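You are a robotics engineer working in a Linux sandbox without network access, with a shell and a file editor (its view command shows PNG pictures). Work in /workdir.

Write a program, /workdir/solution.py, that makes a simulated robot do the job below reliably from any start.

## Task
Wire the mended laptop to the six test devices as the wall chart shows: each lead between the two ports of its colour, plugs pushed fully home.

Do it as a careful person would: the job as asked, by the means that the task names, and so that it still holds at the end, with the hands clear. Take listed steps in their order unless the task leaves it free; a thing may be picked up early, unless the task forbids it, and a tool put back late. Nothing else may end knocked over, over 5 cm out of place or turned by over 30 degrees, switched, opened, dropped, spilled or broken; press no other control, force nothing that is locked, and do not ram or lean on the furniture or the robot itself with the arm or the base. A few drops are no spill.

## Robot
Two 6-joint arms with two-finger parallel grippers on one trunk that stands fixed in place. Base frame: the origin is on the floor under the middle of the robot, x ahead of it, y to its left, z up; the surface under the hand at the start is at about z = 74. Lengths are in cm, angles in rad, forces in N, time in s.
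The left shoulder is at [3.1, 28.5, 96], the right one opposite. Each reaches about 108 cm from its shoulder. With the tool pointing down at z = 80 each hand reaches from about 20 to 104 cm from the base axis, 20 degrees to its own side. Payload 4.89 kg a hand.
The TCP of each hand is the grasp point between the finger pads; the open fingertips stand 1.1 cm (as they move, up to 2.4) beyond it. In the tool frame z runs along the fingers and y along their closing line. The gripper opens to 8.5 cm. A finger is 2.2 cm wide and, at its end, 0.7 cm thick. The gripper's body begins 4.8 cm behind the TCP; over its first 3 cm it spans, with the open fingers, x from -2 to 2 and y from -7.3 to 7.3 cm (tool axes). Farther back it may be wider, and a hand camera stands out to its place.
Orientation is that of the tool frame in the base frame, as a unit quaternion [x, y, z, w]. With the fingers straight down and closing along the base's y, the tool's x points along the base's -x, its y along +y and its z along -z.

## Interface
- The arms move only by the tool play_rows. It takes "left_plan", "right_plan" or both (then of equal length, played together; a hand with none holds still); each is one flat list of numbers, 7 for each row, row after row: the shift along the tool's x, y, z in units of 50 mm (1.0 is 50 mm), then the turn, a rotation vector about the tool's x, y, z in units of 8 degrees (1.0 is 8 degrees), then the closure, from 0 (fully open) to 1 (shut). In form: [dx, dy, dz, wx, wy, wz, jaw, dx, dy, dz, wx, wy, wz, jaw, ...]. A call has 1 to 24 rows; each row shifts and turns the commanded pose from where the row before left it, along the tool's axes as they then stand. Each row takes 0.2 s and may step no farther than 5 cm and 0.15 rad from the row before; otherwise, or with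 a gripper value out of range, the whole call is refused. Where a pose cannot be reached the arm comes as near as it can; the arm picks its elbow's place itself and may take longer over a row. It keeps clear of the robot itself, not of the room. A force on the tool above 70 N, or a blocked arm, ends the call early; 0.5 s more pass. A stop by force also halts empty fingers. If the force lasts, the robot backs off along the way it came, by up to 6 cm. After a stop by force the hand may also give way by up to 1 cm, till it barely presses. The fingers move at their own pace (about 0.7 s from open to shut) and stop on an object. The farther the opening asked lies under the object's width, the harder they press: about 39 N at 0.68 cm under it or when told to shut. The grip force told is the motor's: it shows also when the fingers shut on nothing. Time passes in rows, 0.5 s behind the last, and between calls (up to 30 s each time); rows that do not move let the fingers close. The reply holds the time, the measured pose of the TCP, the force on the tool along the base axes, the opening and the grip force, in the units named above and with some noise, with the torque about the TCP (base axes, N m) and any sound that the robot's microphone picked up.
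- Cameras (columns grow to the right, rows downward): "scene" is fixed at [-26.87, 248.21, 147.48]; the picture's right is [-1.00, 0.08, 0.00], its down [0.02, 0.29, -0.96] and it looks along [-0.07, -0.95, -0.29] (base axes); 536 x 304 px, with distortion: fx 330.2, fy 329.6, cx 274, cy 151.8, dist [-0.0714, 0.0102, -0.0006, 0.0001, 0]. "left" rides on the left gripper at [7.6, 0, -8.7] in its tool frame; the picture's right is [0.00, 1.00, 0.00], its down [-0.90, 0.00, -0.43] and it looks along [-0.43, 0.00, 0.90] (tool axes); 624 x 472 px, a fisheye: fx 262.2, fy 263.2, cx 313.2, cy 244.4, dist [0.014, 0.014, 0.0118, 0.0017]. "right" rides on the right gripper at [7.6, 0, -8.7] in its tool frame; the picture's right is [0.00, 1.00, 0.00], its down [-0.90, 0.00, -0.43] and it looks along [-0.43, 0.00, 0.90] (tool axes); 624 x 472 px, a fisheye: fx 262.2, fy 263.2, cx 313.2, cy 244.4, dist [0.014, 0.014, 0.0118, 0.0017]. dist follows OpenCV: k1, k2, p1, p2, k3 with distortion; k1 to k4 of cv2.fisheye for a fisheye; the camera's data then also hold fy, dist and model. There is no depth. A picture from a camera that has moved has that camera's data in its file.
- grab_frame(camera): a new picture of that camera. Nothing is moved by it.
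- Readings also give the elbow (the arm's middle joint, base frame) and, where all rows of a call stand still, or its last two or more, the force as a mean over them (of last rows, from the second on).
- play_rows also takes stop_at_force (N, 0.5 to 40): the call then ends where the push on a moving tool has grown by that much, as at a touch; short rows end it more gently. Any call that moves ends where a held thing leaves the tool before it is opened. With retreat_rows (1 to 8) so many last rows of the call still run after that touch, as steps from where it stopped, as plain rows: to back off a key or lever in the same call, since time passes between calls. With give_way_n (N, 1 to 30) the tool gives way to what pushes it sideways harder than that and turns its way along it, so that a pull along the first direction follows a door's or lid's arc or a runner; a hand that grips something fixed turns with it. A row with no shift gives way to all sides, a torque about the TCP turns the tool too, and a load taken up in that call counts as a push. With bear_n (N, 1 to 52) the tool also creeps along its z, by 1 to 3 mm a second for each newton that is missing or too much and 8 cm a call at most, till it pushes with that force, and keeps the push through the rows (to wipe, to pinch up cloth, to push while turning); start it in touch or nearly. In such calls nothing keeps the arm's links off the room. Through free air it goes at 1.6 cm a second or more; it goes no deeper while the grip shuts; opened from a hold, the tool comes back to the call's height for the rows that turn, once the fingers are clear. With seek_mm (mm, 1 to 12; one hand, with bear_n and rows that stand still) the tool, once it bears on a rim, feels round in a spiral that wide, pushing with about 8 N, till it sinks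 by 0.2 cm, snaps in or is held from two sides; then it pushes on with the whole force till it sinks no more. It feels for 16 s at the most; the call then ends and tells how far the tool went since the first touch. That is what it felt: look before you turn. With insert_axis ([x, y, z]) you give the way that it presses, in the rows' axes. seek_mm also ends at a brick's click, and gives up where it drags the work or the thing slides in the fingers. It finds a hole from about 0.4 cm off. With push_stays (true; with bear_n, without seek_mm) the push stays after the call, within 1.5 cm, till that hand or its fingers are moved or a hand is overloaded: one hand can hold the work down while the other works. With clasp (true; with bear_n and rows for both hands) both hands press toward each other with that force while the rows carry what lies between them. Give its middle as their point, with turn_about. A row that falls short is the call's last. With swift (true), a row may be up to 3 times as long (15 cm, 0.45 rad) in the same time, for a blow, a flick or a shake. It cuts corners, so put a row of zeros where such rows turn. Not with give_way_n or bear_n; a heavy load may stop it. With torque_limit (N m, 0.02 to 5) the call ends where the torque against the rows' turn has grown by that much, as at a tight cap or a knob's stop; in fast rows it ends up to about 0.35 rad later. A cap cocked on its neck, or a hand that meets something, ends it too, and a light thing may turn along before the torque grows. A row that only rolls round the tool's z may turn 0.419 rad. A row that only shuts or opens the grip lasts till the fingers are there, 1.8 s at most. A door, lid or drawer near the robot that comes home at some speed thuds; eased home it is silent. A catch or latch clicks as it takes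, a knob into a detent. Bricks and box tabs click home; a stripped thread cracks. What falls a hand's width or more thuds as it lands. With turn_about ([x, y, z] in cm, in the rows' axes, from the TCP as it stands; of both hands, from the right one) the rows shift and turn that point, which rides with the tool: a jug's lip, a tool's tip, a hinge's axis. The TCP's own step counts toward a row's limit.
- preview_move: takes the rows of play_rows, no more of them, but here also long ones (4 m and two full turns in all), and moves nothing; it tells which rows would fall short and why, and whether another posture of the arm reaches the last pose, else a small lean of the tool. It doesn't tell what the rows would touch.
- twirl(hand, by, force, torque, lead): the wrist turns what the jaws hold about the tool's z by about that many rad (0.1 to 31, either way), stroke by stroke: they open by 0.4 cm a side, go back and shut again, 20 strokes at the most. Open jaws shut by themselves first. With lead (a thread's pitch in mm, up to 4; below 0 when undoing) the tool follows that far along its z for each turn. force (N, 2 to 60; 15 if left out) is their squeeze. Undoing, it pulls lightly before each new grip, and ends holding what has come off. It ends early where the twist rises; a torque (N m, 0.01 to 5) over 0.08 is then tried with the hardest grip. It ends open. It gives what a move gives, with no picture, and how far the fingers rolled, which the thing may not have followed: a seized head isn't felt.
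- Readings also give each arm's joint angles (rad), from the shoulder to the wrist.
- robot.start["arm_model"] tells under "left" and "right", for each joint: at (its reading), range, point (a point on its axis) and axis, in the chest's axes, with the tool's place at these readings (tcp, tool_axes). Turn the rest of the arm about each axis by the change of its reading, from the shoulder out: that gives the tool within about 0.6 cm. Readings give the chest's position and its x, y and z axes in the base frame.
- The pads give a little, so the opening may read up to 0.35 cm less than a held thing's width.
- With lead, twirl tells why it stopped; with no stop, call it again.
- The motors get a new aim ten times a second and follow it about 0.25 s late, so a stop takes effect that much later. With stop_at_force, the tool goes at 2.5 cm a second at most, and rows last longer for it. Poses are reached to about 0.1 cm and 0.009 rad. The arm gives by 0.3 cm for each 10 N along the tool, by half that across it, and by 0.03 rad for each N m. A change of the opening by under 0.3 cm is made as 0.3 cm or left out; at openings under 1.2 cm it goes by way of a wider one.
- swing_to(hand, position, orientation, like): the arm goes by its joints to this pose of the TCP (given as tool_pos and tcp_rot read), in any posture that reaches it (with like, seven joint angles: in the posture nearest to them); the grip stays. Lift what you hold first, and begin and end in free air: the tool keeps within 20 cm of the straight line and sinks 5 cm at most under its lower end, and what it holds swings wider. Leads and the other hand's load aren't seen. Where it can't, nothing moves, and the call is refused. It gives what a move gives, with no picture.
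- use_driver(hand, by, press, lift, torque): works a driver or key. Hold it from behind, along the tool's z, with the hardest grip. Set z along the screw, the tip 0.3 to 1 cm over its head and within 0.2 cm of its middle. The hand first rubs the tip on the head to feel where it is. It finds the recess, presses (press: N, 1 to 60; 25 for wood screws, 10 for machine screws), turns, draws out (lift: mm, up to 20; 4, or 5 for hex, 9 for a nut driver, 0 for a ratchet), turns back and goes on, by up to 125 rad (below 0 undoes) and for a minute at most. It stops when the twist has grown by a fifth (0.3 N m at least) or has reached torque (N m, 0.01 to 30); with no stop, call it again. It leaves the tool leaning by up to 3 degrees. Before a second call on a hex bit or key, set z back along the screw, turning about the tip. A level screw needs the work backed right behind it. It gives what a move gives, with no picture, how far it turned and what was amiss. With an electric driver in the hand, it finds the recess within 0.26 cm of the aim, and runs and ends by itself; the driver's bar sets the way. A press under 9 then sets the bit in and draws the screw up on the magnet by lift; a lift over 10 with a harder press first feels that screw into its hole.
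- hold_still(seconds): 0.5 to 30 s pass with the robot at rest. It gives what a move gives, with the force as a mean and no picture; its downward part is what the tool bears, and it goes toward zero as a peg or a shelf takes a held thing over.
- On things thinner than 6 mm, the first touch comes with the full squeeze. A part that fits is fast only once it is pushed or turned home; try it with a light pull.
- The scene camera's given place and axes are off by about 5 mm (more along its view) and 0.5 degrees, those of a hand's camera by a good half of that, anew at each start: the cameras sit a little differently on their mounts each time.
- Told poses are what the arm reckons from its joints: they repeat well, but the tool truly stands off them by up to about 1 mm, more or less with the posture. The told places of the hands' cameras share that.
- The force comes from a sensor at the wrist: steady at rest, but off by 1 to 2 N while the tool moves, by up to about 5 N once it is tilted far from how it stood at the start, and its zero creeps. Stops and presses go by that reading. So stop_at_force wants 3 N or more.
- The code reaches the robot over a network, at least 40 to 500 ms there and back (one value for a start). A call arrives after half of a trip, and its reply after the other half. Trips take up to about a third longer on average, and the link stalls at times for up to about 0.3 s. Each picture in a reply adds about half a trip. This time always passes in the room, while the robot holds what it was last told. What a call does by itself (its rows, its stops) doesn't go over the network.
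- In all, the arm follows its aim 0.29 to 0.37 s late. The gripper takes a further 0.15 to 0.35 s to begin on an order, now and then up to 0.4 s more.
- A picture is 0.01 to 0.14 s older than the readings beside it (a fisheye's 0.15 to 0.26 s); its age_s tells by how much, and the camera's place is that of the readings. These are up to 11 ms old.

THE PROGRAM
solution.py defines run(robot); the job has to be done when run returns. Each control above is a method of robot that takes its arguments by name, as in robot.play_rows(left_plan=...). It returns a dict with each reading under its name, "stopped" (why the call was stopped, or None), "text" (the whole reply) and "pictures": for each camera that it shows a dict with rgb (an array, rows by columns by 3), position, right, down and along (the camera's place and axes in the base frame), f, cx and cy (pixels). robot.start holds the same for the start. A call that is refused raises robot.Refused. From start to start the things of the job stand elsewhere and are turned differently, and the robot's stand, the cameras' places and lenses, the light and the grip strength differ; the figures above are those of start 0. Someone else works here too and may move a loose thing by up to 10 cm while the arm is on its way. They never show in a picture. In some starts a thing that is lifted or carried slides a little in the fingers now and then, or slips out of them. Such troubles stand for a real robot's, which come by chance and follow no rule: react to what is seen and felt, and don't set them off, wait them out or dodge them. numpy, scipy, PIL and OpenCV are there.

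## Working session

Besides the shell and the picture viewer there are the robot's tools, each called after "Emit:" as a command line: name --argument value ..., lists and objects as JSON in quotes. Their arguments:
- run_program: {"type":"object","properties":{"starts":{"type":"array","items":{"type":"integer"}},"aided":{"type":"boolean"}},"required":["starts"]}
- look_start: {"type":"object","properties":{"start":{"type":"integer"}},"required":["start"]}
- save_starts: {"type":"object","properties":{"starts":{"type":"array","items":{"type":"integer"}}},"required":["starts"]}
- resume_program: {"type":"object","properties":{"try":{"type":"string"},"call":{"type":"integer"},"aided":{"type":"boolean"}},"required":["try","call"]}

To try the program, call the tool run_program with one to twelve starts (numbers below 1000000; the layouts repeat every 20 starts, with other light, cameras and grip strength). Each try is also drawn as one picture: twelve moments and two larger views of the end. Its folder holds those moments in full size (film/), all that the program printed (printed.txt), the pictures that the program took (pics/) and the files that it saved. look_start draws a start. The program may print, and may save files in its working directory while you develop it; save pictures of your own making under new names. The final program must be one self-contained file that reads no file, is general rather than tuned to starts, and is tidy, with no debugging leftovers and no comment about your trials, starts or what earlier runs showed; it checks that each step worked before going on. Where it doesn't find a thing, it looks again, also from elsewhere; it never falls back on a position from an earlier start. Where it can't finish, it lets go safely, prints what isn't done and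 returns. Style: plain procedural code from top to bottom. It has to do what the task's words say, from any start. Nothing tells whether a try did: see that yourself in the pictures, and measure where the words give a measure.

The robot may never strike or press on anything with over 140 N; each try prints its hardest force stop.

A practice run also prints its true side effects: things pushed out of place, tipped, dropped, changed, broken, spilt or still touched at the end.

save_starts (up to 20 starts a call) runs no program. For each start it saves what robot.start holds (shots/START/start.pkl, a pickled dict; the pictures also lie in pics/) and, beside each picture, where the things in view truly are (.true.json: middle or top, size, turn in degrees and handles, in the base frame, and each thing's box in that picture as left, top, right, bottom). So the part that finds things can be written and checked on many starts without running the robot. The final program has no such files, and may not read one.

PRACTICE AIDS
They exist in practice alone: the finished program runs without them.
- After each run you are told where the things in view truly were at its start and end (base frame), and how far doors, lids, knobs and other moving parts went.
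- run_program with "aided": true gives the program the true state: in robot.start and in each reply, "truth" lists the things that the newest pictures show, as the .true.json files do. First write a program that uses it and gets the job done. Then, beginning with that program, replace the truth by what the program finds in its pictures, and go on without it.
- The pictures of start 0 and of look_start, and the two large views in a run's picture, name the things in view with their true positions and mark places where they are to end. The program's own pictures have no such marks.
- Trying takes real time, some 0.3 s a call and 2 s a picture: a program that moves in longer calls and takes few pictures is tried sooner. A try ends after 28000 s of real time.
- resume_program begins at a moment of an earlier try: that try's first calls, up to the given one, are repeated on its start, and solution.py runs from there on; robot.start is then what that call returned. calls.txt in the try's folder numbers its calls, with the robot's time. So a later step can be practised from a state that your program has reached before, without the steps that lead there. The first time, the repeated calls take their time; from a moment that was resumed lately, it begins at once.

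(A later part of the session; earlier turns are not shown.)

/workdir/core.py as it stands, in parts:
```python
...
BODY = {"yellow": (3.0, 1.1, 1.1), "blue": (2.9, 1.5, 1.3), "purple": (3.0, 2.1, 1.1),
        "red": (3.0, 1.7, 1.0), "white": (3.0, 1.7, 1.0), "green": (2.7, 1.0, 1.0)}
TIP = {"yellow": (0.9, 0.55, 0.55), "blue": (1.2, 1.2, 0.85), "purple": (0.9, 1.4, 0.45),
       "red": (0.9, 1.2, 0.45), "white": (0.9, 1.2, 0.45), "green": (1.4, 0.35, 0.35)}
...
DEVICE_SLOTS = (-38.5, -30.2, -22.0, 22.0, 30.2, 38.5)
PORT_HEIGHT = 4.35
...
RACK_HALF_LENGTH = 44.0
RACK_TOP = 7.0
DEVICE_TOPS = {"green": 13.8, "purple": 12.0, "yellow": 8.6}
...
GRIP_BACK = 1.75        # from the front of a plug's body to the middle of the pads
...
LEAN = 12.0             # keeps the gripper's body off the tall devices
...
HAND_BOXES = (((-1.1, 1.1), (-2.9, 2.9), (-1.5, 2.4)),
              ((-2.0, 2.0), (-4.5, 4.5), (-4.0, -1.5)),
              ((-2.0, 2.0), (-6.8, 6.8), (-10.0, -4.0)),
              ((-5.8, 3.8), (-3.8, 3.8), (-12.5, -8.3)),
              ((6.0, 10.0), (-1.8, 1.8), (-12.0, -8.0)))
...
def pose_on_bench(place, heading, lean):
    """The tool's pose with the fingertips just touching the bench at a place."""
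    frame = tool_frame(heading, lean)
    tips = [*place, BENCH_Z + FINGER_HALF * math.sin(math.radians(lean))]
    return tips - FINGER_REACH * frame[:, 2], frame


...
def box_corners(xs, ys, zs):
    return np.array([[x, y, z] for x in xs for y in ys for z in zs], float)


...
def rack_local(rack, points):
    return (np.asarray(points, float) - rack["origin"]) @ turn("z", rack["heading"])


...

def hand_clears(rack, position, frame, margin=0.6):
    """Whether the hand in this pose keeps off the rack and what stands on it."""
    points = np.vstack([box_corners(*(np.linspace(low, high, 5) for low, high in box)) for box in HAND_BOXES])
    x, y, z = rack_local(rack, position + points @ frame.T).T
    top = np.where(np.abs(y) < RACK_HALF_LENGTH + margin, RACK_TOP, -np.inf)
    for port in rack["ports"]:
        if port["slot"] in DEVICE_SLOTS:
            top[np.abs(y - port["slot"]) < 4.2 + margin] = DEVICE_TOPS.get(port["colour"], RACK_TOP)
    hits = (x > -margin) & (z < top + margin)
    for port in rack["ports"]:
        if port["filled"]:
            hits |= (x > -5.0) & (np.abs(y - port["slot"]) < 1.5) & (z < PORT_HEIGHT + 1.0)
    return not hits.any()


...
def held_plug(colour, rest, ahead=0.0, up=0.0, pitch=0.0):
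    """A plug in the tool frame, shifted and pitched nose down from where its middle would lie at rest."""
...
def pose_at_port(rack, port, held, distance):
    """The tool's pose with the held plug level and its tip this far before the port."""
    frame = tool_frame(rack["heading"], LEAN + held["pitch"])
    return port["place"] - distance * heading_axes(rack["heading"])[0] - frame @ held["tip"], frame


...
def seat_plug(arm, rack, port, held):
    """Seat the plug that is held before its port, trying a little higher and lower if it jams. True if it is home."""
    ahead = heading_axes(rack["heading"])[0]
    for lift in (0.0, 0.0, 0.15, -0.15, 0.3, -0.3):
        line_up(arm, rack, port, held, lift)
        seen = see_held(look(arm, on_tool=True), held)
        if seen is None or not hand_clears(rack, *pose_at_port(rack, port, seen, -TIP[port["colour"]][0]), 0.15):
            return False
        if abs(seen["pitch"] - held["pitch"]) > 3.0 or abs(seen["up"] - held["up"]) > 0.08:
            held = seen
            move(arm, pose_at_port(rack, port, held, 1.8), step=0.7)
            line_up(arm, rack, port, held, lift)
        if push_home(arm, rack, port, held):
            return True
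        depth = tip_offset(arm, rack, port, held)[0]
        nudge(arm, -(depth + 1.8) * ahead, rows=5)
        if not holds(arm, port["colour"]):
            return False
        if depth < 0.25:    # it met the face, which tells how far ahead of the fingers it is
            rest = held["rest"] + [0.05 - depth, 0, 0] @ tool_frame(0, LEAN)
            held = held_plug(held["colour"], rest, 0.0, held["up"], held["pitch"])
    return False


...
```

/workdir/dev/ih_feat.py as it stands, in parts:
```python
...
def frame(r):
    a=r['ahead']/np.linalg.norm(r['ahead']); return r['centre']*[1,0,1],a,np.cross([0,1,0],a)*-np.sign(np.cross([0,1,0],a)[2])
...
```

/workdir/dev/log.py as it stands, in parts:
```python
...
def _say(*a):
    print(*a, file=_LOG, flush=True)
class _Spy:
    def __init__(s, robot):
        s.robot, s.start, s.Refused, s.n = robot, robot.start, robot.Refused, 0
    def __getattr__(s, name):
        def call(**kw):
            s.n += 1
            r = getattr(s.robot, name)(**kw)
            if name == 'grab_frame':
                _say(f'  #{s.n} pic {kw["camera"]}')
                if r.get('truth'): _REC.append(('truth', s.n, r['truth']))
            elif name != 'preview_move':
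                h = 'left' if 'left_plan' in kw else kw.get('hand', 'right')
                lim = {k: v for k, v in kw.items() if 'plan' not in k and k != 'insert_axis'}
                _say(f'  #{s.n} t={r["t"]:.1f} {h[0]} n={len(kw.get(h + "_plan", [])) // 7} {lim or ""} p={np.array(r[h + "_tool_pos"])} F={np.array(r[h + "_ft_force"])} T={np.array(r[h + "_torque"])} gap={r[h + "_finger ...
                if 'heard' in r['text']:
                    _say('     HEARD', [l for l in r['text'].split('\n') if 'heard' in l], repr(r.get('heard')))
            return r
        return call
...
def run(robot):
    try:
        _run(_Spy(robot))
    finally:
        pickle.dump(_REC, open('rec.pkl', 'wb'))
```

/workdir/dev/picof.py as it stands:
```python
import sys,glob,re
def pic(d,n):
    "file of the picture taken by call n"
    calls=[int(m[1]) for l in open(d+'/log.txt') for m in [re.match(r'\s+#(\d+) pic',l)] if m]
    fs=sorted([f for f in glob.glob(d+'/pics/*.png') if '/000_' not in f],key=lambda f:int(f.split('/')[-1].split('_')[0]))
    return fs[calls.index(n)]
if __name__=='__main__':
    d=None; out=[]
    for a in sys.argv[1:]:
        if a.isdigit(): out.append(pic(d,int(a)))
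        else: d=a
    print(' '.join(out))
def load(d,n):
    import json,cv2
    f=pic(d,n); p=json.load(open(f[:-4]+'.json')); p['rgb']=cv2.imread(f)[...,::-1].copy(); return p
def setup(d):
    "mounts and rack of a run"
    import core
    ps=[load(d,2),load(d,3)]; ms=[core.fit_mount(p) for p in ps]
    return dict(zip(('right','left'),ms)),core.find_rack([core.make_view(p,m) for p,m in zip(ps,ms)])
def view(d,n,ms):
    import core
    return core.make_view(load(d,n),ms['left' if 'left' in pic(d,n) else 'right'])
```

Emit:
run_program --starts '[2,5,8]'

```text
start 2: the program ran to its end; ended at 3652 s after 1700 calls; force stops 0; side effects: none; picture: runs/011_start2/film.png
truly, at the start (base frame, cm): yellow lead middle [59.0, 22.7, 74.3]; yellow plug middle [70.6, 16.9, 74.5], turned -102.0 degrees; yellow plug middle [72.0, 23.3, 74.5], turned -102.0 degrees; blue lead middle [60.5, -0.3, 74.3]; blue plug middle [72.5, -5.7, 74.6], turned -100.0 degrees; blue plug middle [73.7, 0.8, 74.6], turned -100.0 degrees; purple lead middle [52.8, 6.5, 74.4]; purple plug middle [64.7, 1.2, 74.5], turned -100.0 degrees; purple plug middle [65.8, 7.7, 74.5], turned -99.0 degrees; red lead middle [60.6, -37.3, 74.3]; red plug middle [73.2, -34.0, 74.5], turned -93.0 degrees; red plug middle [72.8, -40.6, 74.5], turned -93.0 degrees; white lead middle [58.0, -20.9, 74.3]; white plug middle [69.5, -14.9, 74.5], turned -77.0 degrees; white plug middle [71.0, -21.3, 74.5], turned -77.0 degrees; green lead middle [51.6, -40.3, 74.3]
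truly, at the end (base frame, cm): yellow lead middle [60.9, 19.9, 75.4]; yellow plug middle [65.6, 4.7, 74.7], turned -141.0 degrees; yellow plug middle [76.7, 24.5, 78.3], turned -90.0 degrees; blue lead middle [64.8, 0.6, 75.8]; blue plug middle [77.0, -8.0, 78.3], turned -91.0 degrees; blue plug middle [77.0, 8.0, 78.3], turned -90.0 degrees; purple lead middle [60.0, 11.1, 75.3]; purple plug middle [64.4, -3.2, 74.6], turned -119.0 degrees; purple plug middle [76.7, 16.2, 78.3], turned -89.0 degrees; red lead middle [62.1, -38.0, 75.5]; red plug middle [70.5, -26.1, 74.5], turned -73.0 degrees; red plug middle [76.7, -44.1, 78.3], turned -92.0 degrees; white lead middle [64.6, -28.2, 76.0]; white plug middle [76.7, -20.0, 78.3], turned -89.0 degrees; white plug middle [76.7, -36.0, 78.2], turned -90.0 degrees; green lead middle [61.1, -44.4, 75.4]
Not done: the yellow lead is not home in the laptop.
Not done: the red lead is not home in the laptop.
Not done: the purple lead is not home in the laptop.
Not done: the green lead is not home in the laptop.

start 5: the program ran to its end; ended at 3537 s after 1742 calls; force stops 0; side effects: none; picture: runs/011_start5/film.png
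truly, at the start (base frame, cm): yellow lead middle [57.0, 11.7, 74.4]; yellow plug middle [69.7, 15.0, 74.6], turned -62.0 degrees; yellow plug middle [66.3, 20.5, 74.6], turned -62.0 degrees; blue lead middle [65.1, -2.1, 74.5]; blue plug middle [78.1, -3.3, 74.6], turned -81.0 degrees; blue plug middle [77.1, 3.3, 74.6], turned -81.0 degrees; purple lead middle [60.2, 13.3, 74.4]; purple plug middle [68.7, 3.4, 74.5], turned -124.0 degrees; purple plug middle [72.4, 8.9, 74.5], turned -125.0 degrees; red lead middle [62.5, -36.4, 74.3]; red plug middle [72.7, -28.3, 74.5], turned -66.0 degrees; red plug middle [75.4, -34.3, 74.5], turned -66.0 degrees; white lead middle [59.0, -12.9, 74.3]; white plug middle [71.9, -14.8, 74.5], turned -113.0 degrees; white plug middle [69.3, -20.9, 74.5], turned -113.0 degrees; green lead middle [53.7, -42.6, 74.4]
truly, at the end (base frame, cm): yellow lead middle [58.0, -0.6, 74.4]; yellow plug middle [50.9, -9.7, 74.5], turned 176.0 degrees; yellow plug middle [70.4, -12.6, 74.5], turned -119.0 degrees; blue lead middle [69.8, 1.3, 76.2]; blue plug middle [82.0, -7.9, 78.3], turned -92.0 degrees; blue plug middle [82.0, 8.0, 78.3], turned -89.0 degrees; purple lead middle [71.0, 5.7, 75.4]; purple plug middle [80.8, -9.3, 74.5], turned -125.0 degrees; purple plug middle [81.6, 16.1, 78.2], turned -86.0 degrees; red lead middle [65.0, -41.3, 75.4]; red plug middle [67.4, -26.2, 74.6], turned -54.0 degrees; red plug middle [81.7, -44.2, 78.3], turned -90.0 degrees; white lead middle [69.8, -27.9, 75.7]; white plug middle [81.7, -20.0, 78.2], turned -89.0 degrees; white plug middle [81.7, -36.0, 78.2], turned -91.0 degrees; green lead middle [65.8, -44.1, 75.4]
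Not done: the yellow lead is not home in the laptop.
Not done: the red lead is not home in the laptop.
Not done: the purple lead is not home in the laptop.
Not done: the green lead is not home in the laptop.
Not done: the yellow lead is not home in its device.

start 8: the program ran to its end; ended at 3880 s after 1651 calls; force stops 0; side effects: none; picture: runs/011_start8/film.png
truly, at the start (base frame, cm): yellow lead middle [50.6, 22.0, 74.4]; yellow plug middle [63.4, 19.9, 74.5], turned -85.0 degrees; yellow plug middle [62.8, 26.5, 74.5], turned -85.0 degrees; blue lead middle [56.2, 7.0, 74.4]; blue plug middle [68.7, 3.3, 74.6], turned -92.0 degrees; blue plug middle [69.3, 9.7, 74.6], turned -89.0 degrees; purple lead middle [59.5, 20.5, 74.3]; purple plug middle [72.4, 19.0, 74.5], turned -82.0 degrees; purple plug middle [71.5, 25.5, 74.5], turned -82.0 degrees; red lead middle [55.7, -22.0, 74.3]; red plug middle [68.3, -18.9, 74.5], turned -90.0 degrees; red plug middle [68.1, -25.4, 74.5], turned -93.0 degrees; white lead middle [58.3, -2.3, 74.4]; white plug middle [70.7, -4.2, 74.5], turned -117.0 degrees; white plug middle [68.9, -10.8, 74.5], turned -114.0 degrees; green lead middle [54.6, -35.8, 74.4]
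truly, at the end (base frame, cm): yellow lead middle [59.6, 30.9, 75.5]; yellow plug middle [64.5, 23.6, 74.7], turned -80.0 degrees; yellow plug middle [76.7, 39.4, 78.3], turned -89.0 degrees; blue lead middle [66.2, 11.0, 76.1]; blue plug middle [77.0, 7.0, 78.3], turned -89.0 degrees; blue plug middle [77.0, 22.9, 78.3], turned -88.0 degrees; purple lead middle [59.9, 26.8, 75.3]; purple plug middle [62.7, 12.5, 74.6], turned -102.0 degrees; purple plug middle [76.7, 31.2, 78.3], turned -91.0 degrees; red lead middle [60.9, -24.1, 75.0]; red plug middle [65.8, -9.0, 74.5], turned -46.0 degrees; red plug middle [76.7, -29.2, 78.2], turned -91.0 degrees; white lead middle [67.2, -8.5, 75.9]; white plug middle [76.7, -4.9, 78.3], turned -92.0 degrees; white plug middle [76.7, -21.0, 78.2], turned -91.0 degrees; green lead middle [64.8, -29.0, 76.3]
Not done: the yellow lead is not home in the laptop.
Not done: the red lead is not home in the laptop.
Not done: the purple lead is not home in the laptop.
Not done: the green lead is not home in the laptop.
```

```bash
cd /workdir && grep -n "carry False" runs/011_start2/log.txt | head -3; grep -c "carry False" runs/011_start*/log.txt; awk '/> grip_plug/{n++} n==3' runs/011_start2/log.txt | cut -c1-200 | head -40
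```

```text
runs/011_start2/log.txt:0
runs/011_start5/log.txt:0
runs/011_start8/log.txt:0
> grip_plug [right, plug(red,[ 73.23 -34.  ],-2,fit=0.84,free=True,under=,to=-2.0)]
  #62 t=117.5 r n=7  p=[ 72.49 -34.03  78.44] F=[-0.7  0.   0.6] T=[-0.03 -0.1   0.02] gap=2.56 
  #63 t=118.9 r n=3 {'stop_at_force': 5} p=[ 72.46 -33.93  77.06] F=[-0.2 -0.5  0.4] T=[ 0.05 -0.02  0.03] gap=2.56 
  #64 t=121.5 r n=9 {'stop_at_force': 3.5} p=[ 72.46 -33.93  76.53] F=[ 0.  -0.2  0.1] T=[ 0.01 -0.02  0.03] gap=2.56 stopped in row 9 (right hand): FORCE
< come_down -0.01
  #65 t=123.3 r n=2  p=[ 72.46 -33.94  76.57] F=[ 0.4 -0.5  1.1] T=[0.01 0.05 0.01] gap=1.67 
< grip_plug held(red,tip=[-2.67  0.    2.69],up=0.00,pitch=0.0)
  #66 t=136.6 r n=17 {'stop_at_force': 8} p=[ 73.13 -16.02  80.25] F=[ 0.1  0.2 -0.2] T=[-0.06  0.    0.01] gap=1.67 
< carry True
> seat_plug [right, port(red,-2.0,[ 78.17 -16.    78.31]), held(red,tip=[-2.67  0.    2.69],up=0.00,pitch=0.0)]
  #67 t=137.8 r n=2  p=[ 73.78 -15.98  80.44] F=[-0.3  0.4 -0.7] T=[-0.11 -0.06  0.  ] gap=1.67 
  #68 t=139.1 r n=2  p=[ 74.2  -16.11  80.34] F=[-0.5 -0.1 -0.3] T=[-0.02 -0.08  0.02] gap=1.67 
  #69 t=140.3 r n=2  p=[ 74.57 -15.9   80.39] F=[-0.7  0.5 -0.4] T=[-0.11 -0.11 -0.01] gap=1.67 
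  #70 pic right
< see_held held(red,tip=[-2.63  0.    2.7 ],up=-0.01,pitch=0.9)
< seat_plug False
> put_down [right, plug(red,[ 73.23 -34.  ],-2,fit=0.84,free=True,under=,to=-2.0)]
< bare_spot [ 69.25 -27.  ]
  #71 t=148.1 r n=9 {'stop_at_force': 10} p=[ 68.67 -27.05  81.61] F=[-0.3  0.9  0. ] T=[-0.15 -0.04 -0.02] gap=1.67 
  #72 t=151.6 r n=13 {'stop_at_force': 5} p=[ 68.68 -27.04  76.69] F=[ 0.4 -0.4 -0.5] T=[0.02 0.02 0.03] gap=1.67 
< put_down None
  #73 t=153.2 r n=2  p=[ 68.67 -27.04  76.68] F=[ 0.1 -0.3 -0.4] T=[ 0.01 -0.01  0.02] gap=2.56 
  #74 t=154.8 r n=3  p=[ 68.03 -27.05  84.57] F=[-0.4 -0.7 -0.5] T=[ 0.06 -0.09  0.01] gap=2.56 
  #75 t=156.8 r n=6  p=[ 76.7  -28.87  98.43] F=[-0.3 -0.3 -0.5] T=[ 0.02 -0.04  0.  ] gap=2.56 
  #76 pic right
  efforts red[ -8 -13]>-2:54 white[-7 -7]>-22:14 green[-14 -26]>-10:444 green[-15 -33]>-38:618
  #77 t=159.3 r n=5  p=[ 75.35 -21.16  88.33] F=[ 0.1 -0.3  0.9] T=[0.03 0.   0.01] gap=2.56 
  #78 pic right
< look_closely plug(white,[ 71.12 -21.39],14,fit=0.84,free=False,under=,to=-22.0)
> pull_free [right, plug(white,[ 71.12 -21.39],14,fit=0.84,free=False,under=,to=-22.0), 0]
< find_pinch [[ 67.38 -22.48], 19.95]
< plan_pull [[-3.84 -1.12], 0.00]
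  #79 t=162.1 r n=7  p=[ 67.5  -22.53  78.23] F=[-0.4 -0.3  0.1] T=[ 0.03 -0.06  0.  ] gap=1.28 
  #80 t=163.5 r n=3 {'stop_at_force': 5} p=[ 67.37 -22.46  76.92] F=[-0.1  0.5  0.4] T=[-0.09 -0.01  0.02] gap=1.28 
  #81 t=166.0 r n=10 {'stop_at_force': 3.5} p=[ 67.4  -22.44  76.4 ] F=[ 0.5 -0.4  0.6] T=[0.04 0.08 0.02] gap=1.28 stopped in row 9 (right hand): FORCE
< come_down 0.04
  #82 t=167.7 r n=2  p=[ 67.41 -22.44  76.4 ] F=[ 0.5 -0.4  0.8] T=[0.04 0.06 0.02] gap=0.23 
  #83 t=170.6 r n=4 {'stop_at_force': 7} p=[ 63.55 -23.55  76.99] F=[0.4 0.2 0.1] T=[-0.04  0.05  0.  ] gap=0.23 
  #84 t=172.2 r n=2  p=[ 63.56 -23.55  77.01] F=[ 0.5  0.1 -0.5] T=[-0.02  0.06  0.  ] gap=1.15 
  #85 t=173.7 r n=3  p=[ 63.57 -23.57  85.01] F=[-0.2 -0.5 -0.6] T=[ 0.06 -0.03 -0.01] gap=1.15 
```

```bash
cd /workdir && awk '/> grip_plug/{n++} n==1' runs/011_start2/log.txt | cut -c1-200 | head -40
```

```text
> grip_plug [right, plug(red,[ 72.91 -40.59],-3,fit=0.88,free=True,under=,to=-30.2)]
  #24 t=40.9 r n=7  p=[ 72.19 -40.58  78.43] F=[-0.5 -0.8  0.4] T=[ 0.1  -0.06  0.03] gap=2.56 
  #25 t=42.3 r n=3 {'stop_at_force': 5} p=[ 72.19 -40.57  77.09] F=[-0.8 -0.1  0.6] T=[ 0.   -0.09  0.02] gap=2.56 
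  #26 t=44.7 r n=9 {'stop_at_force': 3.5} p=[ 72.18 -40.57  76.53] F=[-0.8  0.   0.4] T=[ 0.01 -0.09  0.02] gap=2.56 stopped in row 8 (right hand): FORCE
< come_down -0.01
  #27 t=46.4 r n=2  p=[ 72.18 -40.56  76.57] F=[-0.6  0.3  1.6] T=[-0.01 -0.07  0.02] gap=1.67 
< grip_plug held(red,tip=[-2.63  0.    2.68],up=0.00,pitch=0.0)
  #28 t=53.7 r n=10 {'stop_at_force': 8} p=[ 73.28 -44.1   80.34] F=[-1.2  0.  -0.8] T=[-0.04 -0.21  0.01] gap=1.67 
< carry True
> seat_plug [right, port(red,-30.2,[ 78.19 -44.16  78.3 ]), held(red,tip=[-2.63  0.    2.68],up=0.00,pitch=0.0)]
  #29 t=55.0 r n=2  p=[ 73.79 -44.2   80.34] F=[-0.9  0.1 -0.7] T=[-0.03 -0.15  0.  ] gap=1.67 
  #30 t=56.2 r n=2  p=[ 74.24 -44.1   80.34] F=[-0.4 -0.2 -0.3] T=[ 0.01 -0.07  0.02] gap=1.67 
  #31 t=57.4 r n=2  p=[ 74.56 -44.14  80.34] F=[-1.1  0.3 -1. ] T=[-0.06 -0.18 -0.01] gap=1.67 
  #32 pic right
< see_held held(red,tip=[-2.57  0.    2.7 ],up=-0.03,pitch=-0.0)
   start [-0.48  0.01 -0.  ]
  #33 t=63.1 r n=24 {'stop_at_force': 22} p=[ 76.05 -44.19  80.4 ] F=[-4.  -0.7 -0.1] T=[ 0.03 -0.17  0.01] gap=1.67 stopped in row 23 (right hand): FORCE
     HEARD ['heard: snap'] 'snap'
   pressed 22 short -0.09 [-0.03  0.03] 1
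  #34 t=65.2 r n=8 {'stop_at_force': 16} p=[ 76.06 -44.18  80.41] F=[-1.2 -0.3 -0.7] T=[-0.02 -0.13  0.  ] gap=1.67 stopped in row 7 (right hand): FORCE
   pressed 16 short -0.1 [-0.02  0.03] 1
< push_home True
< seat_plug True
  #35 t=66.8 r n=2  p=[ 76.05 -44.18  80.41] F=[-0.6 -0.3 -0.8] T=[ 0.01 -0.12  0.01] gap=2.56 
  #36 t=68.3 r n=3  p=[ 75.47 -44.19  88.3 ] F=[ 0.   0.3 -0.3] T=[-0.06 -0.03 -0.01] gap=2.56 
  #37 t=70.5 r n=7  p=[ 76.55 -29.    98.31] F=[ 0.1 -1.2  0.2] T=[ 0.17 -0.01 -0.01] gap=2.56 
  #38 pic right
  #39 t=73.3 r n=7  p=[ 76.74 -50.03  98.27] F=[-0.1  0.7  0.3] T=[-0.09 -0.01  0.02] gap=2.56 
  #40 pic right
  efforts red[ -5 -20]>-2:94 white[-7 -7]>-22:156 green[-15 -33]>-38:618 green[-14 -26]>-10:403 white[-9 -1]>-6:51
  #41 t=76.8 r n=11  p=[ 73.77 -14.49  88.43] F=[-0.8 -1.  -0.2] T=[ 0.14 -0.12 -0.01] gap=2.56 
  #42 pic right
< look_closely plug(white,[ 69.58 -14.77],14,fit=0.91,free=True,under=,to=-6.0)
```

```bash
cd /workdir && python - <<'EOF'
s=open('src/c_rig.py').read()
a=s.index('def hand_clears')
s=s[:a]+'''def hand_points(rack, position, frame):
    """Points throughout the nearly shut hand, in the rack's frame."""
    points = np.vstack([box_corners(*(np.linspace(low, high, 5) for low, high in box)) for box in HAND_BOXES])
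    return rack_local(rack, position + points @ frame.T)


def clears_rack(rack, position, frame, margin):
    """Whether the hand in this pose keeps off the rack and the devices on it."""
    x, y, z = hand_points(rack, position, frame).T
    top = np.where(np.abs(y) < RACK_HALF_LENGTH + margin, RACK_TOP, -np.inf)
    for port in rack["ports"]:
        if port["slot"] in DEVICE_SLOTS:
            top[np.abs(y - port["slot"]) < 4.2 + margin] = DEVICE_TOPS.get(port["colour"], RACK_TOP)
    return not np.any((x > -margin) & (z < top + margin))


def hand_clears(rack, position, frame):
    """Whether the hand in this pose keeps well off the rack and the seated plugs."""
    x, y, z = hand_points(rack, position, frame).T
    return clears_rack(rack, position, frame, 0.6) and not any(
        np.any((x > -5.0) & (np.abs(y - port["slot"]) < 1.5) & (z < PORT_HEIGHT + 1.0))
        for port in rack["ports"] if port["filled"])
'''
open('src/c_rig.py','w').write(s)
s=open('src/f_job.py').read()
s=s.replace('not hand_clears(rack, *pose_at_port(rack, port, seen','not clears_rack(rack, *pose_at_port(rack, port, seen')
open('src/f_job.py','w').write(s)
s=open('dev/log.py').read()
s=s.replace("                h = 'left' if","                if r['t'] > _CAP: raise _Late()\n                h = 'left' if")
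s=s.replace("class _Spy:","_CAP = 1150\nclass _Late(BaseException): pass\nclass _Spy:")
s=s.replace("    finally:","    except _Late:\n        print('dev time cap'); _say('! time cap')\n    finally:")
open('dev/log.py','w').write(s)
EOF
./build.sh dev/log.py
python - <<'EOF'
import sys; sys.path[:0]=['/workdir']
from core import *
rack={'origin':np.array([78,0,74.]),'heading':0,'ports':[{'colour':c,'slot':s,'filled':False,'place':np.array([78,s,78.3])} for c,s in zip(('green','red','white','blue','purple','yellow'),DEVICE_SLOTS)]}
for p in rack['ports']:
    c=p['colour']; pos,fr=pose_on_bench([0,0],0,LEAN); rest=(np.array([GRIP_BACK-BODY[c][0]/2,0,74+BODY[c][2]/2])-pos)@fr
    print(c,[pt for pt in range(-16,31,2) if not clears_rack(rack,*pose_at_port(rack,p,held_plug(c,rest,pitch=pt),-TIP[c][0]),0.15)])
EOF
for s in 2 5 8; do echo == $s; grep -h "standoffs" runs/011_start$s/log.txt | cut -c13- | tr '\n' ' '; echo; grep -c "press_again" runs/011_start$s/log.txt; grep -h "push_home False\|grip_plug None\|see_held None\|find_pinch None\|look_closely None" runs/011_start$s/log.txt | sort | uniq -c; grep -h HEARD runs/011_start$s/log.txt | sort | uniq -c; grep -h "pressed" runs/011_start$s/log.txt | awk '{printf "%s:%s ",$2,$4}'; echo; grep "see_held held" runs/011_start$s/log.txt | sed 's/.*held(\([a-z]*\).*up=\(.*\),pitch=\(.*\))/\1 \2 \3/' | awk '{if ($2>0.07||$2<-0.07||$3>3||$3<-3) printf "%s(%s,%s) ",$1,$2,$3; n++} END{print "of",n}'; done
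```

```text
green [-16, -14, -12, -10, -8]
red [-16, -14, -12, -10, -8]
white []
blue [-16, -14, -12, -10, -8]
purple [-16, -14, -12, -10, -8]
yellow [-16, -14, -12, -10, -8]
== 2
[-0.00, 0.03, -0.01] [-0.03] [-0.05, 0.03, -0.03] [-0.05] [0.00, 0.00, -0.01] [-0.03] [0.02, -0.01, -0.03] [-0.07] [0.05, 0.08, 0.04] [-0.03] [-0.00, 0.02, -0.01] [-0.11] 
0
      1 < find_pinch None
      1 < grip_plug None
      8      HEARD ['heard: snap'] 'snap'
22:-0.09 16:-0.1 22:-0.11 16:-0.11 22:-0.07 16:-0.06 22:-0.1 16:-0.1 22:-0.07 16:-0.07 22:0.04 16:0.04 22:-0.11 16:-0.11 22:-0.09 16:-0.1 
green(-0.83,-22.6) green(-0.91,-24.3) green(-0.71,-21.5) red(-0.04,5.8) green(-0.03,4.3) yellow(-0.03,3.6) red(-0.02,3.3) red(-0.06,10.3) red(-0.06,10.6) red(-0.06,11.3) green(-0.03,4.0) green(-0.05,7.8) green(-0.04,5.1) green(-0.04,5.8) green(-0.03,4.7) red(-0.21,1.2) red(-0.05,8.4) red(-0.05,10.0) red(-0.06,10.6) green(-0.05,7.5) green(-0.03,4.3) yellow(-0.04,6.3) of 74
== 5
[-0.04, -0.02] [-0.12] [-0.04] [-0.09] [-0.03, -0.04, -0.06] [-0.19] [0.07, -0.05] [-0.08] [0.02, 0.03, -0.02] [-0.02] [0.07, -0.07] [-0.08] 
0
      7      HEARD ['heard: snap'] 'snap'
22:-0.05 16:-0.05 22:-0.12 16:-0.12 22:-0.02 16:-0.03 22:-0.18 16:-0.18 22:-0.1 16:-0.1 22:-0.12 16:-0.13 22:-0.17 16:-0.17 
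green(0.56,4.2) red(-0.04,7.7) red(-0.01,4.3) red(-0.04,5.1) red(-0.02,4.0) green(-0.02,4.4) green(-0.04,6.3) purple(-0.04,6.2) purple(-0.04,6.0) purple(-0.04,7.7) purple(-0.05,8.9) purple(-0.05,9.1) green(-0.05,7.6) green(-0.04,5.9) green(-0.04,4.8) green(-0.01,5.9) green(-0.04,5.9) green(-0.04,6.1) red(-0.03,4.8) yellow(0.21,2.5) red(-0.03,4.0) green(-0.03,4.5) green(-0.03,3.9) green(-0.03,4.2) green(-0.03,4.0) of 68
== 8
[-0.00, -0.03, -0.04] [-0.15] [-0.07, 0.01, -0.07] [-0.13] [0.02, 0.00, -0.05] [-0.10] [-0.01, 0.01, -0.06] [-0.13] [-0.00, 0.04, -0.05] [-0.10] [0.01, 0.02, -0.05] [-0.09] 
0
      1 < find_pinch None
      4 < look_closely None
      8      HEARD ['heard: snap'] 'snap'
      4      HEARD ['heard: thud'] 'thud'
22:-0.13 16:-0.14 22:-0.04 16:-0.04 22:-0.05 16:-0.06 22:-0.08 16:-0.08 22:-0.13 16:-0.14 22:-0.11 16:-0.12 22:-0.11 16:-0.12 22:-0.09 16:-0.09 
green(-0.02,13.0) green(0.05,14.5) green(-0.04,5.5) purple(-0.04,4.9) purple(-0.03,3.8) red(-0.02,3.1) red(-0.02,3.1) red(-0.02,3.3) green(-0.03,3.9) green(-0.07,14.6) purple(-0.03,3.3) yellow(-0.03,3.6) yellow(-0.04,5.4) purple(-0.03,3.7) purple(-0.03,3.4) purple(0.02,4.2) green(-0.04,13.1) green(-0.00,9.3) green(0.01,10.1) purple(-0.02,3.1) yellow(-0.03,3.6) yellow(-0.04,5.5) of 63
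```

```bash
cd /workdir && grep -n -B14 -A2 "thud" runs/011_start8/log.txt | cut -c1-170 | grep -v "n=2  p\|n=3 {" | head -48; for s in 2 5; do grep -B1 "see_held held" runs/011_start$s/log.txt | grep -v '^--' | paste - - | sed 's/ *#\([0-9]*\) pic.*held(\([a-z]*\).*up=\(.*\),pitch=\(.*\))/\1 \2 \3 \4/' | awk -v s=$s '{if ($3>0.15||$3<-0.15) print s,$0}'; done
```

```text
519-< look_closely plug(green,[ 69.28 -28.93],71,fit=0.63,free=False,under=,to=-10.0)
520-> pull_free [right, plug(green,[ 69.28 -28.93],71,fit=0.63,free=False,under=,to=-10.0), 0]
521-< find_pinch [[ 68.05 -32.47], 70.80]
522-< plan_pull [[-11.79  -2.25], -57.30]
523-  #301 t=694.6 r n=13  p=[ 68.15 -32.47  78.17] F=[ 0.6 -0.6  0.8] T=[0.1  0.05 0.03] gap=1.16 
525-  #303 t=698.8 r n=9 {'stop_at_force': 3.5} p=[ 68.07 -32.45  76.41] F=[ 0.2 -0.5  1.1] T=[0.04 0.03 0.05] gap=1.16 stopped in row 9 (right hand): FORCE
526-< come_down 0.05
528-  #305 t=706.7 r n=9 {'stop_at_force': 7} p=[ 56.29 -34.74  77.  ] F=[ 0.4 -0.1  0. ] T=[0.05 0.05 0.01] gap=0.24 
530-  #307 t=710.2 r n=3  p=[ 56.26 -34.72  85.05] F=[ 0.   0.  -0.4] T=[ 0.02 -0.02  0.01] gap=1.16 
531-< pull_free None
532-  #308 t=713.2 r n=9  p=[ 76.69 -13.93  98.18] F=[ 0.2 -0.4  0. ] T=[ 0.07  0.01 -0.01] gap=1.16 
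533:     HEARD ['heard: thud'] 'thud'
534-  #309 pic right
535-  efforts red[-14  -6]>-2:56 green[-13 -28]>-10:22
--
1411-< look_closely plug(green,[ 70.37 -16.21],43,fit=0.88,free=False,under=,to=-10.0)
1412-> pull_free [right, plug(green,[ 70.37 -16.21],43,fit=0.88,free=False,under=,to=-10.0), 2]
1413-< find_pinch [[ 66.78 -20.58], 72.90]
1414-< plan_pull [[-9.95 -0.99], -36.92]
1415-  #835 t=1974.6 r n=14  p=[ 66.73 -20.54  78.19] F=[0.5 0.2 0.7] T=[-0.01  0.06  0.03] gap=1.27 
1417-  #837 t=1979.1 r n=10 {'stop_at_force': 3.5} p=[ 66.86 -20.61  76.42] F=[0.5 0.4 0.9] T=[-0.03  0.09  0.05] gap=1.27 stopped in row 10 (right hand): FORCE
1418-< come_down 0.06
1420-  #839 t=1986.2 r n=6 {'stop_at_force': 7} p=[ 56.84 -21.6   76.97] F=[0.6 0.2 0.1] T=[0.   0.09 0.04] gap=0.19 
1422-  #841 t=1989.8 r n=3  p=[ 56.85 -21.59  85.03] F=[0.3 0.4 0.2] T=[-0.04  0.05  0.03] gap=1.11 
1423-< pull_free None
1424-  #842 t=1992.4 r n=8  p=[ 76.59 -13.88  98.34] F=[ 0.1 -0.2  0.4] T=[0.03 0.   0.05] gap=1.11 
1425:     HEARD ['heard: thud'] 'thud'
1426-  #843 pic right
1427-  efforts green[ -7 -18]>-10:411 red[-14  -7]>-2:16
--
1430-< look_closely plug(green,[ 71.71 -17.37],35,fit=0.88,free=False,under=,to=-10.0)
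1431-> pull_free [right, plug(green,[ 71.71 -17.37],35,fit=0.88,free=False,under=,to=-10.0), 4]
1432-< find_pinch [[ 67.27 -21.63], 59.25]
1433-< plan_pull [[-9.71 -2.4 ], -23.96]
1434-  #846 t=1999.3 r n=12  p=[ 67.24 -21.63  78.2 ] F=[0.5 0.6 0.6] T=[-0.06  0.06  0.05] gap=1.4 
1436-  #848 t=2003.6 r n=9 {'stop_at_force': 3.5} p=[ 67.33 -21.64  76.41] F=[-0.4  0.3  2. ] T=[-0.03 -0.01  0.05] gap=0.81 stopped in row 9 (right hand): FORCE
1437-< come_down 0.05
1439-  #850 t=2010.8 r n=6 {'stop_at_force': 7} p=[ 57.66 -24.05  76.99] F=[0.3 0.1 0.7] T=[0.   0.04 0.03] gap=0.19 
1441-  #852 t=2014.3 r n=3  p=[ 57.58 -24.05  85.01] F=[ 0.1  0.7 -0.1] T=[-0.1   0.    0.04] gap=1.08 
1442-< pull_free None
1443-  #853 t=2017.0 r n=8  p=[ 76.62 -13.9   98.3 ] F=[0.2 0.2 0.6] T=[-0.02 -0.01  0.05] gap=1.08 
1444:     HEARD ['heard: thud'] 'thud'
1445-  #854 pic right
1446-  efforts green[ -5 -19]>-10:409 red[-13  -8]>-2:16
--
2227-  #1331 pic right
2228-< see_held held(green,tip=[-3.16  0.    3.01],up=-0.00,pitch=9.3)
2229-< seat_plug False
2 200 green -0.83 -22.6
2 234 green -0.91 -24.3
2 268 green -0.71 -21.5
2 1277 red -0.21 1.2
5 100 green 0.56 4.2
5 1219 yellow 0.21 2.5
```

```bash
cd /workdir && sed -n 2229,2246p runs/011_start8/log.txt | cut -c1-150; cat > dev/ihpic.py <<'EOF'
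# in-hand crops: ihpic.py RUNDIR callnos [RUNDIR callnos ...]
import sys; sys.path[:0]=['.','dev']
import numpy as np, cv2, core
from picof import *
T=[]
for a in sys.argv[1:]:
    if not a.isdigit(): d=a; continue
    p=load(d,int(a)); im=p['rgb'][215:365,268:358]
    im=cv2.resize((255*(im/255.)**.75).astype(np.uint8),None,fx=3,fy=3,interpolation=cv2.INTER_CUBIC); cv2.putText(im,a,(4,16),0,.6,(255,255,0),2); T.append(im)
while len(T)%6 and len(T)>6: T.append(T[0]*0)
cv2.imwrite('v/m.png',np.vstack([np.hstack(T[i:i+6]) for i in range(0,len(T),6)])[...,::-1])
EOF
python dev/ihpic.py runs/011_start2 200 234 1277 runs/011_start5 100 1219 && echo ok
```

```text
< seat_plug False
> put_down [right, plug(green,[ 60.42 -25.17],102,fit=0.84,free=True,under=,to=-10.0)]
< bare_spot [ 69.25 -15.  ]
  #1332 t=3136.4 r n=6 {'stop_at_force': 10} p=[ 68.72 -14.97  81.62] F=[-0.1  1.3  1.2] T=[-0.12  0.03  0.  ] gap=1.0 
  #1333 t=3140.0 r n=13 {'stop_at_force': 5} p=[ 68.73 -14.99  76.66] F=[0.1 0.4 1.3] T=[-0.03  0.03  0.03] gap=1.0 
< put_down None
  #1334 t=3141.8 r n=2  p=[ 68.73 -14.99  76.66] F=[0.2 0.7 1.4] T=[-0.07  0.06  0.02] gap=1.89 
  #1335 t=3143.5 r n=3  p=[ 68.06 -15.02  84.58] F=[-0.3  0.7  0.5] T=[-0.08 -0.02  0.01] gap=1.89 
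  #1336 t=3145.6 r n=5  p=[ 76.63 -14.04  98.36] F=[ 0.  -0.2  0.8] T=[ 0.06 -0.01  0.05] gap=1.89 
     HEARD ['heard: thud'] 'thud'
  #1337 pic right
  efforts green[ -9 -19]>-10:54 red[-13 -10]>-2:17
  #1338 t=3148.3 r n=5  p=[ 73.49 -17.83  88.34] F=[0.3 0.1 1.4] T=[0.04 0.02 0.05] gap=1.89 
  #1339 pic right
< look_closely plug(green,[ 69.06 -17.82],53,fit=0.88,free=True,under=,to=-10.0)
> grip_plug [right, plug(green,[ 69.06 -17.82],53,fit=0.88,free=True,under=,to=-10.0)]
  #1340 t=3152.2 r n=11  p=[ 68.45 -18.52  78.39] F=[-0.5  0.8  1.2] T=[-0.09 -0.03  0.03] gap=1.89 
  #1341 t=3153.9 r n=3 {'stop_at_force': 5} p=[ 68.58 -18.54  77.16] F=[-0.1  0.7  1.2] T=[-0.08  0.01  0.04] gap=1.89 
ok
```

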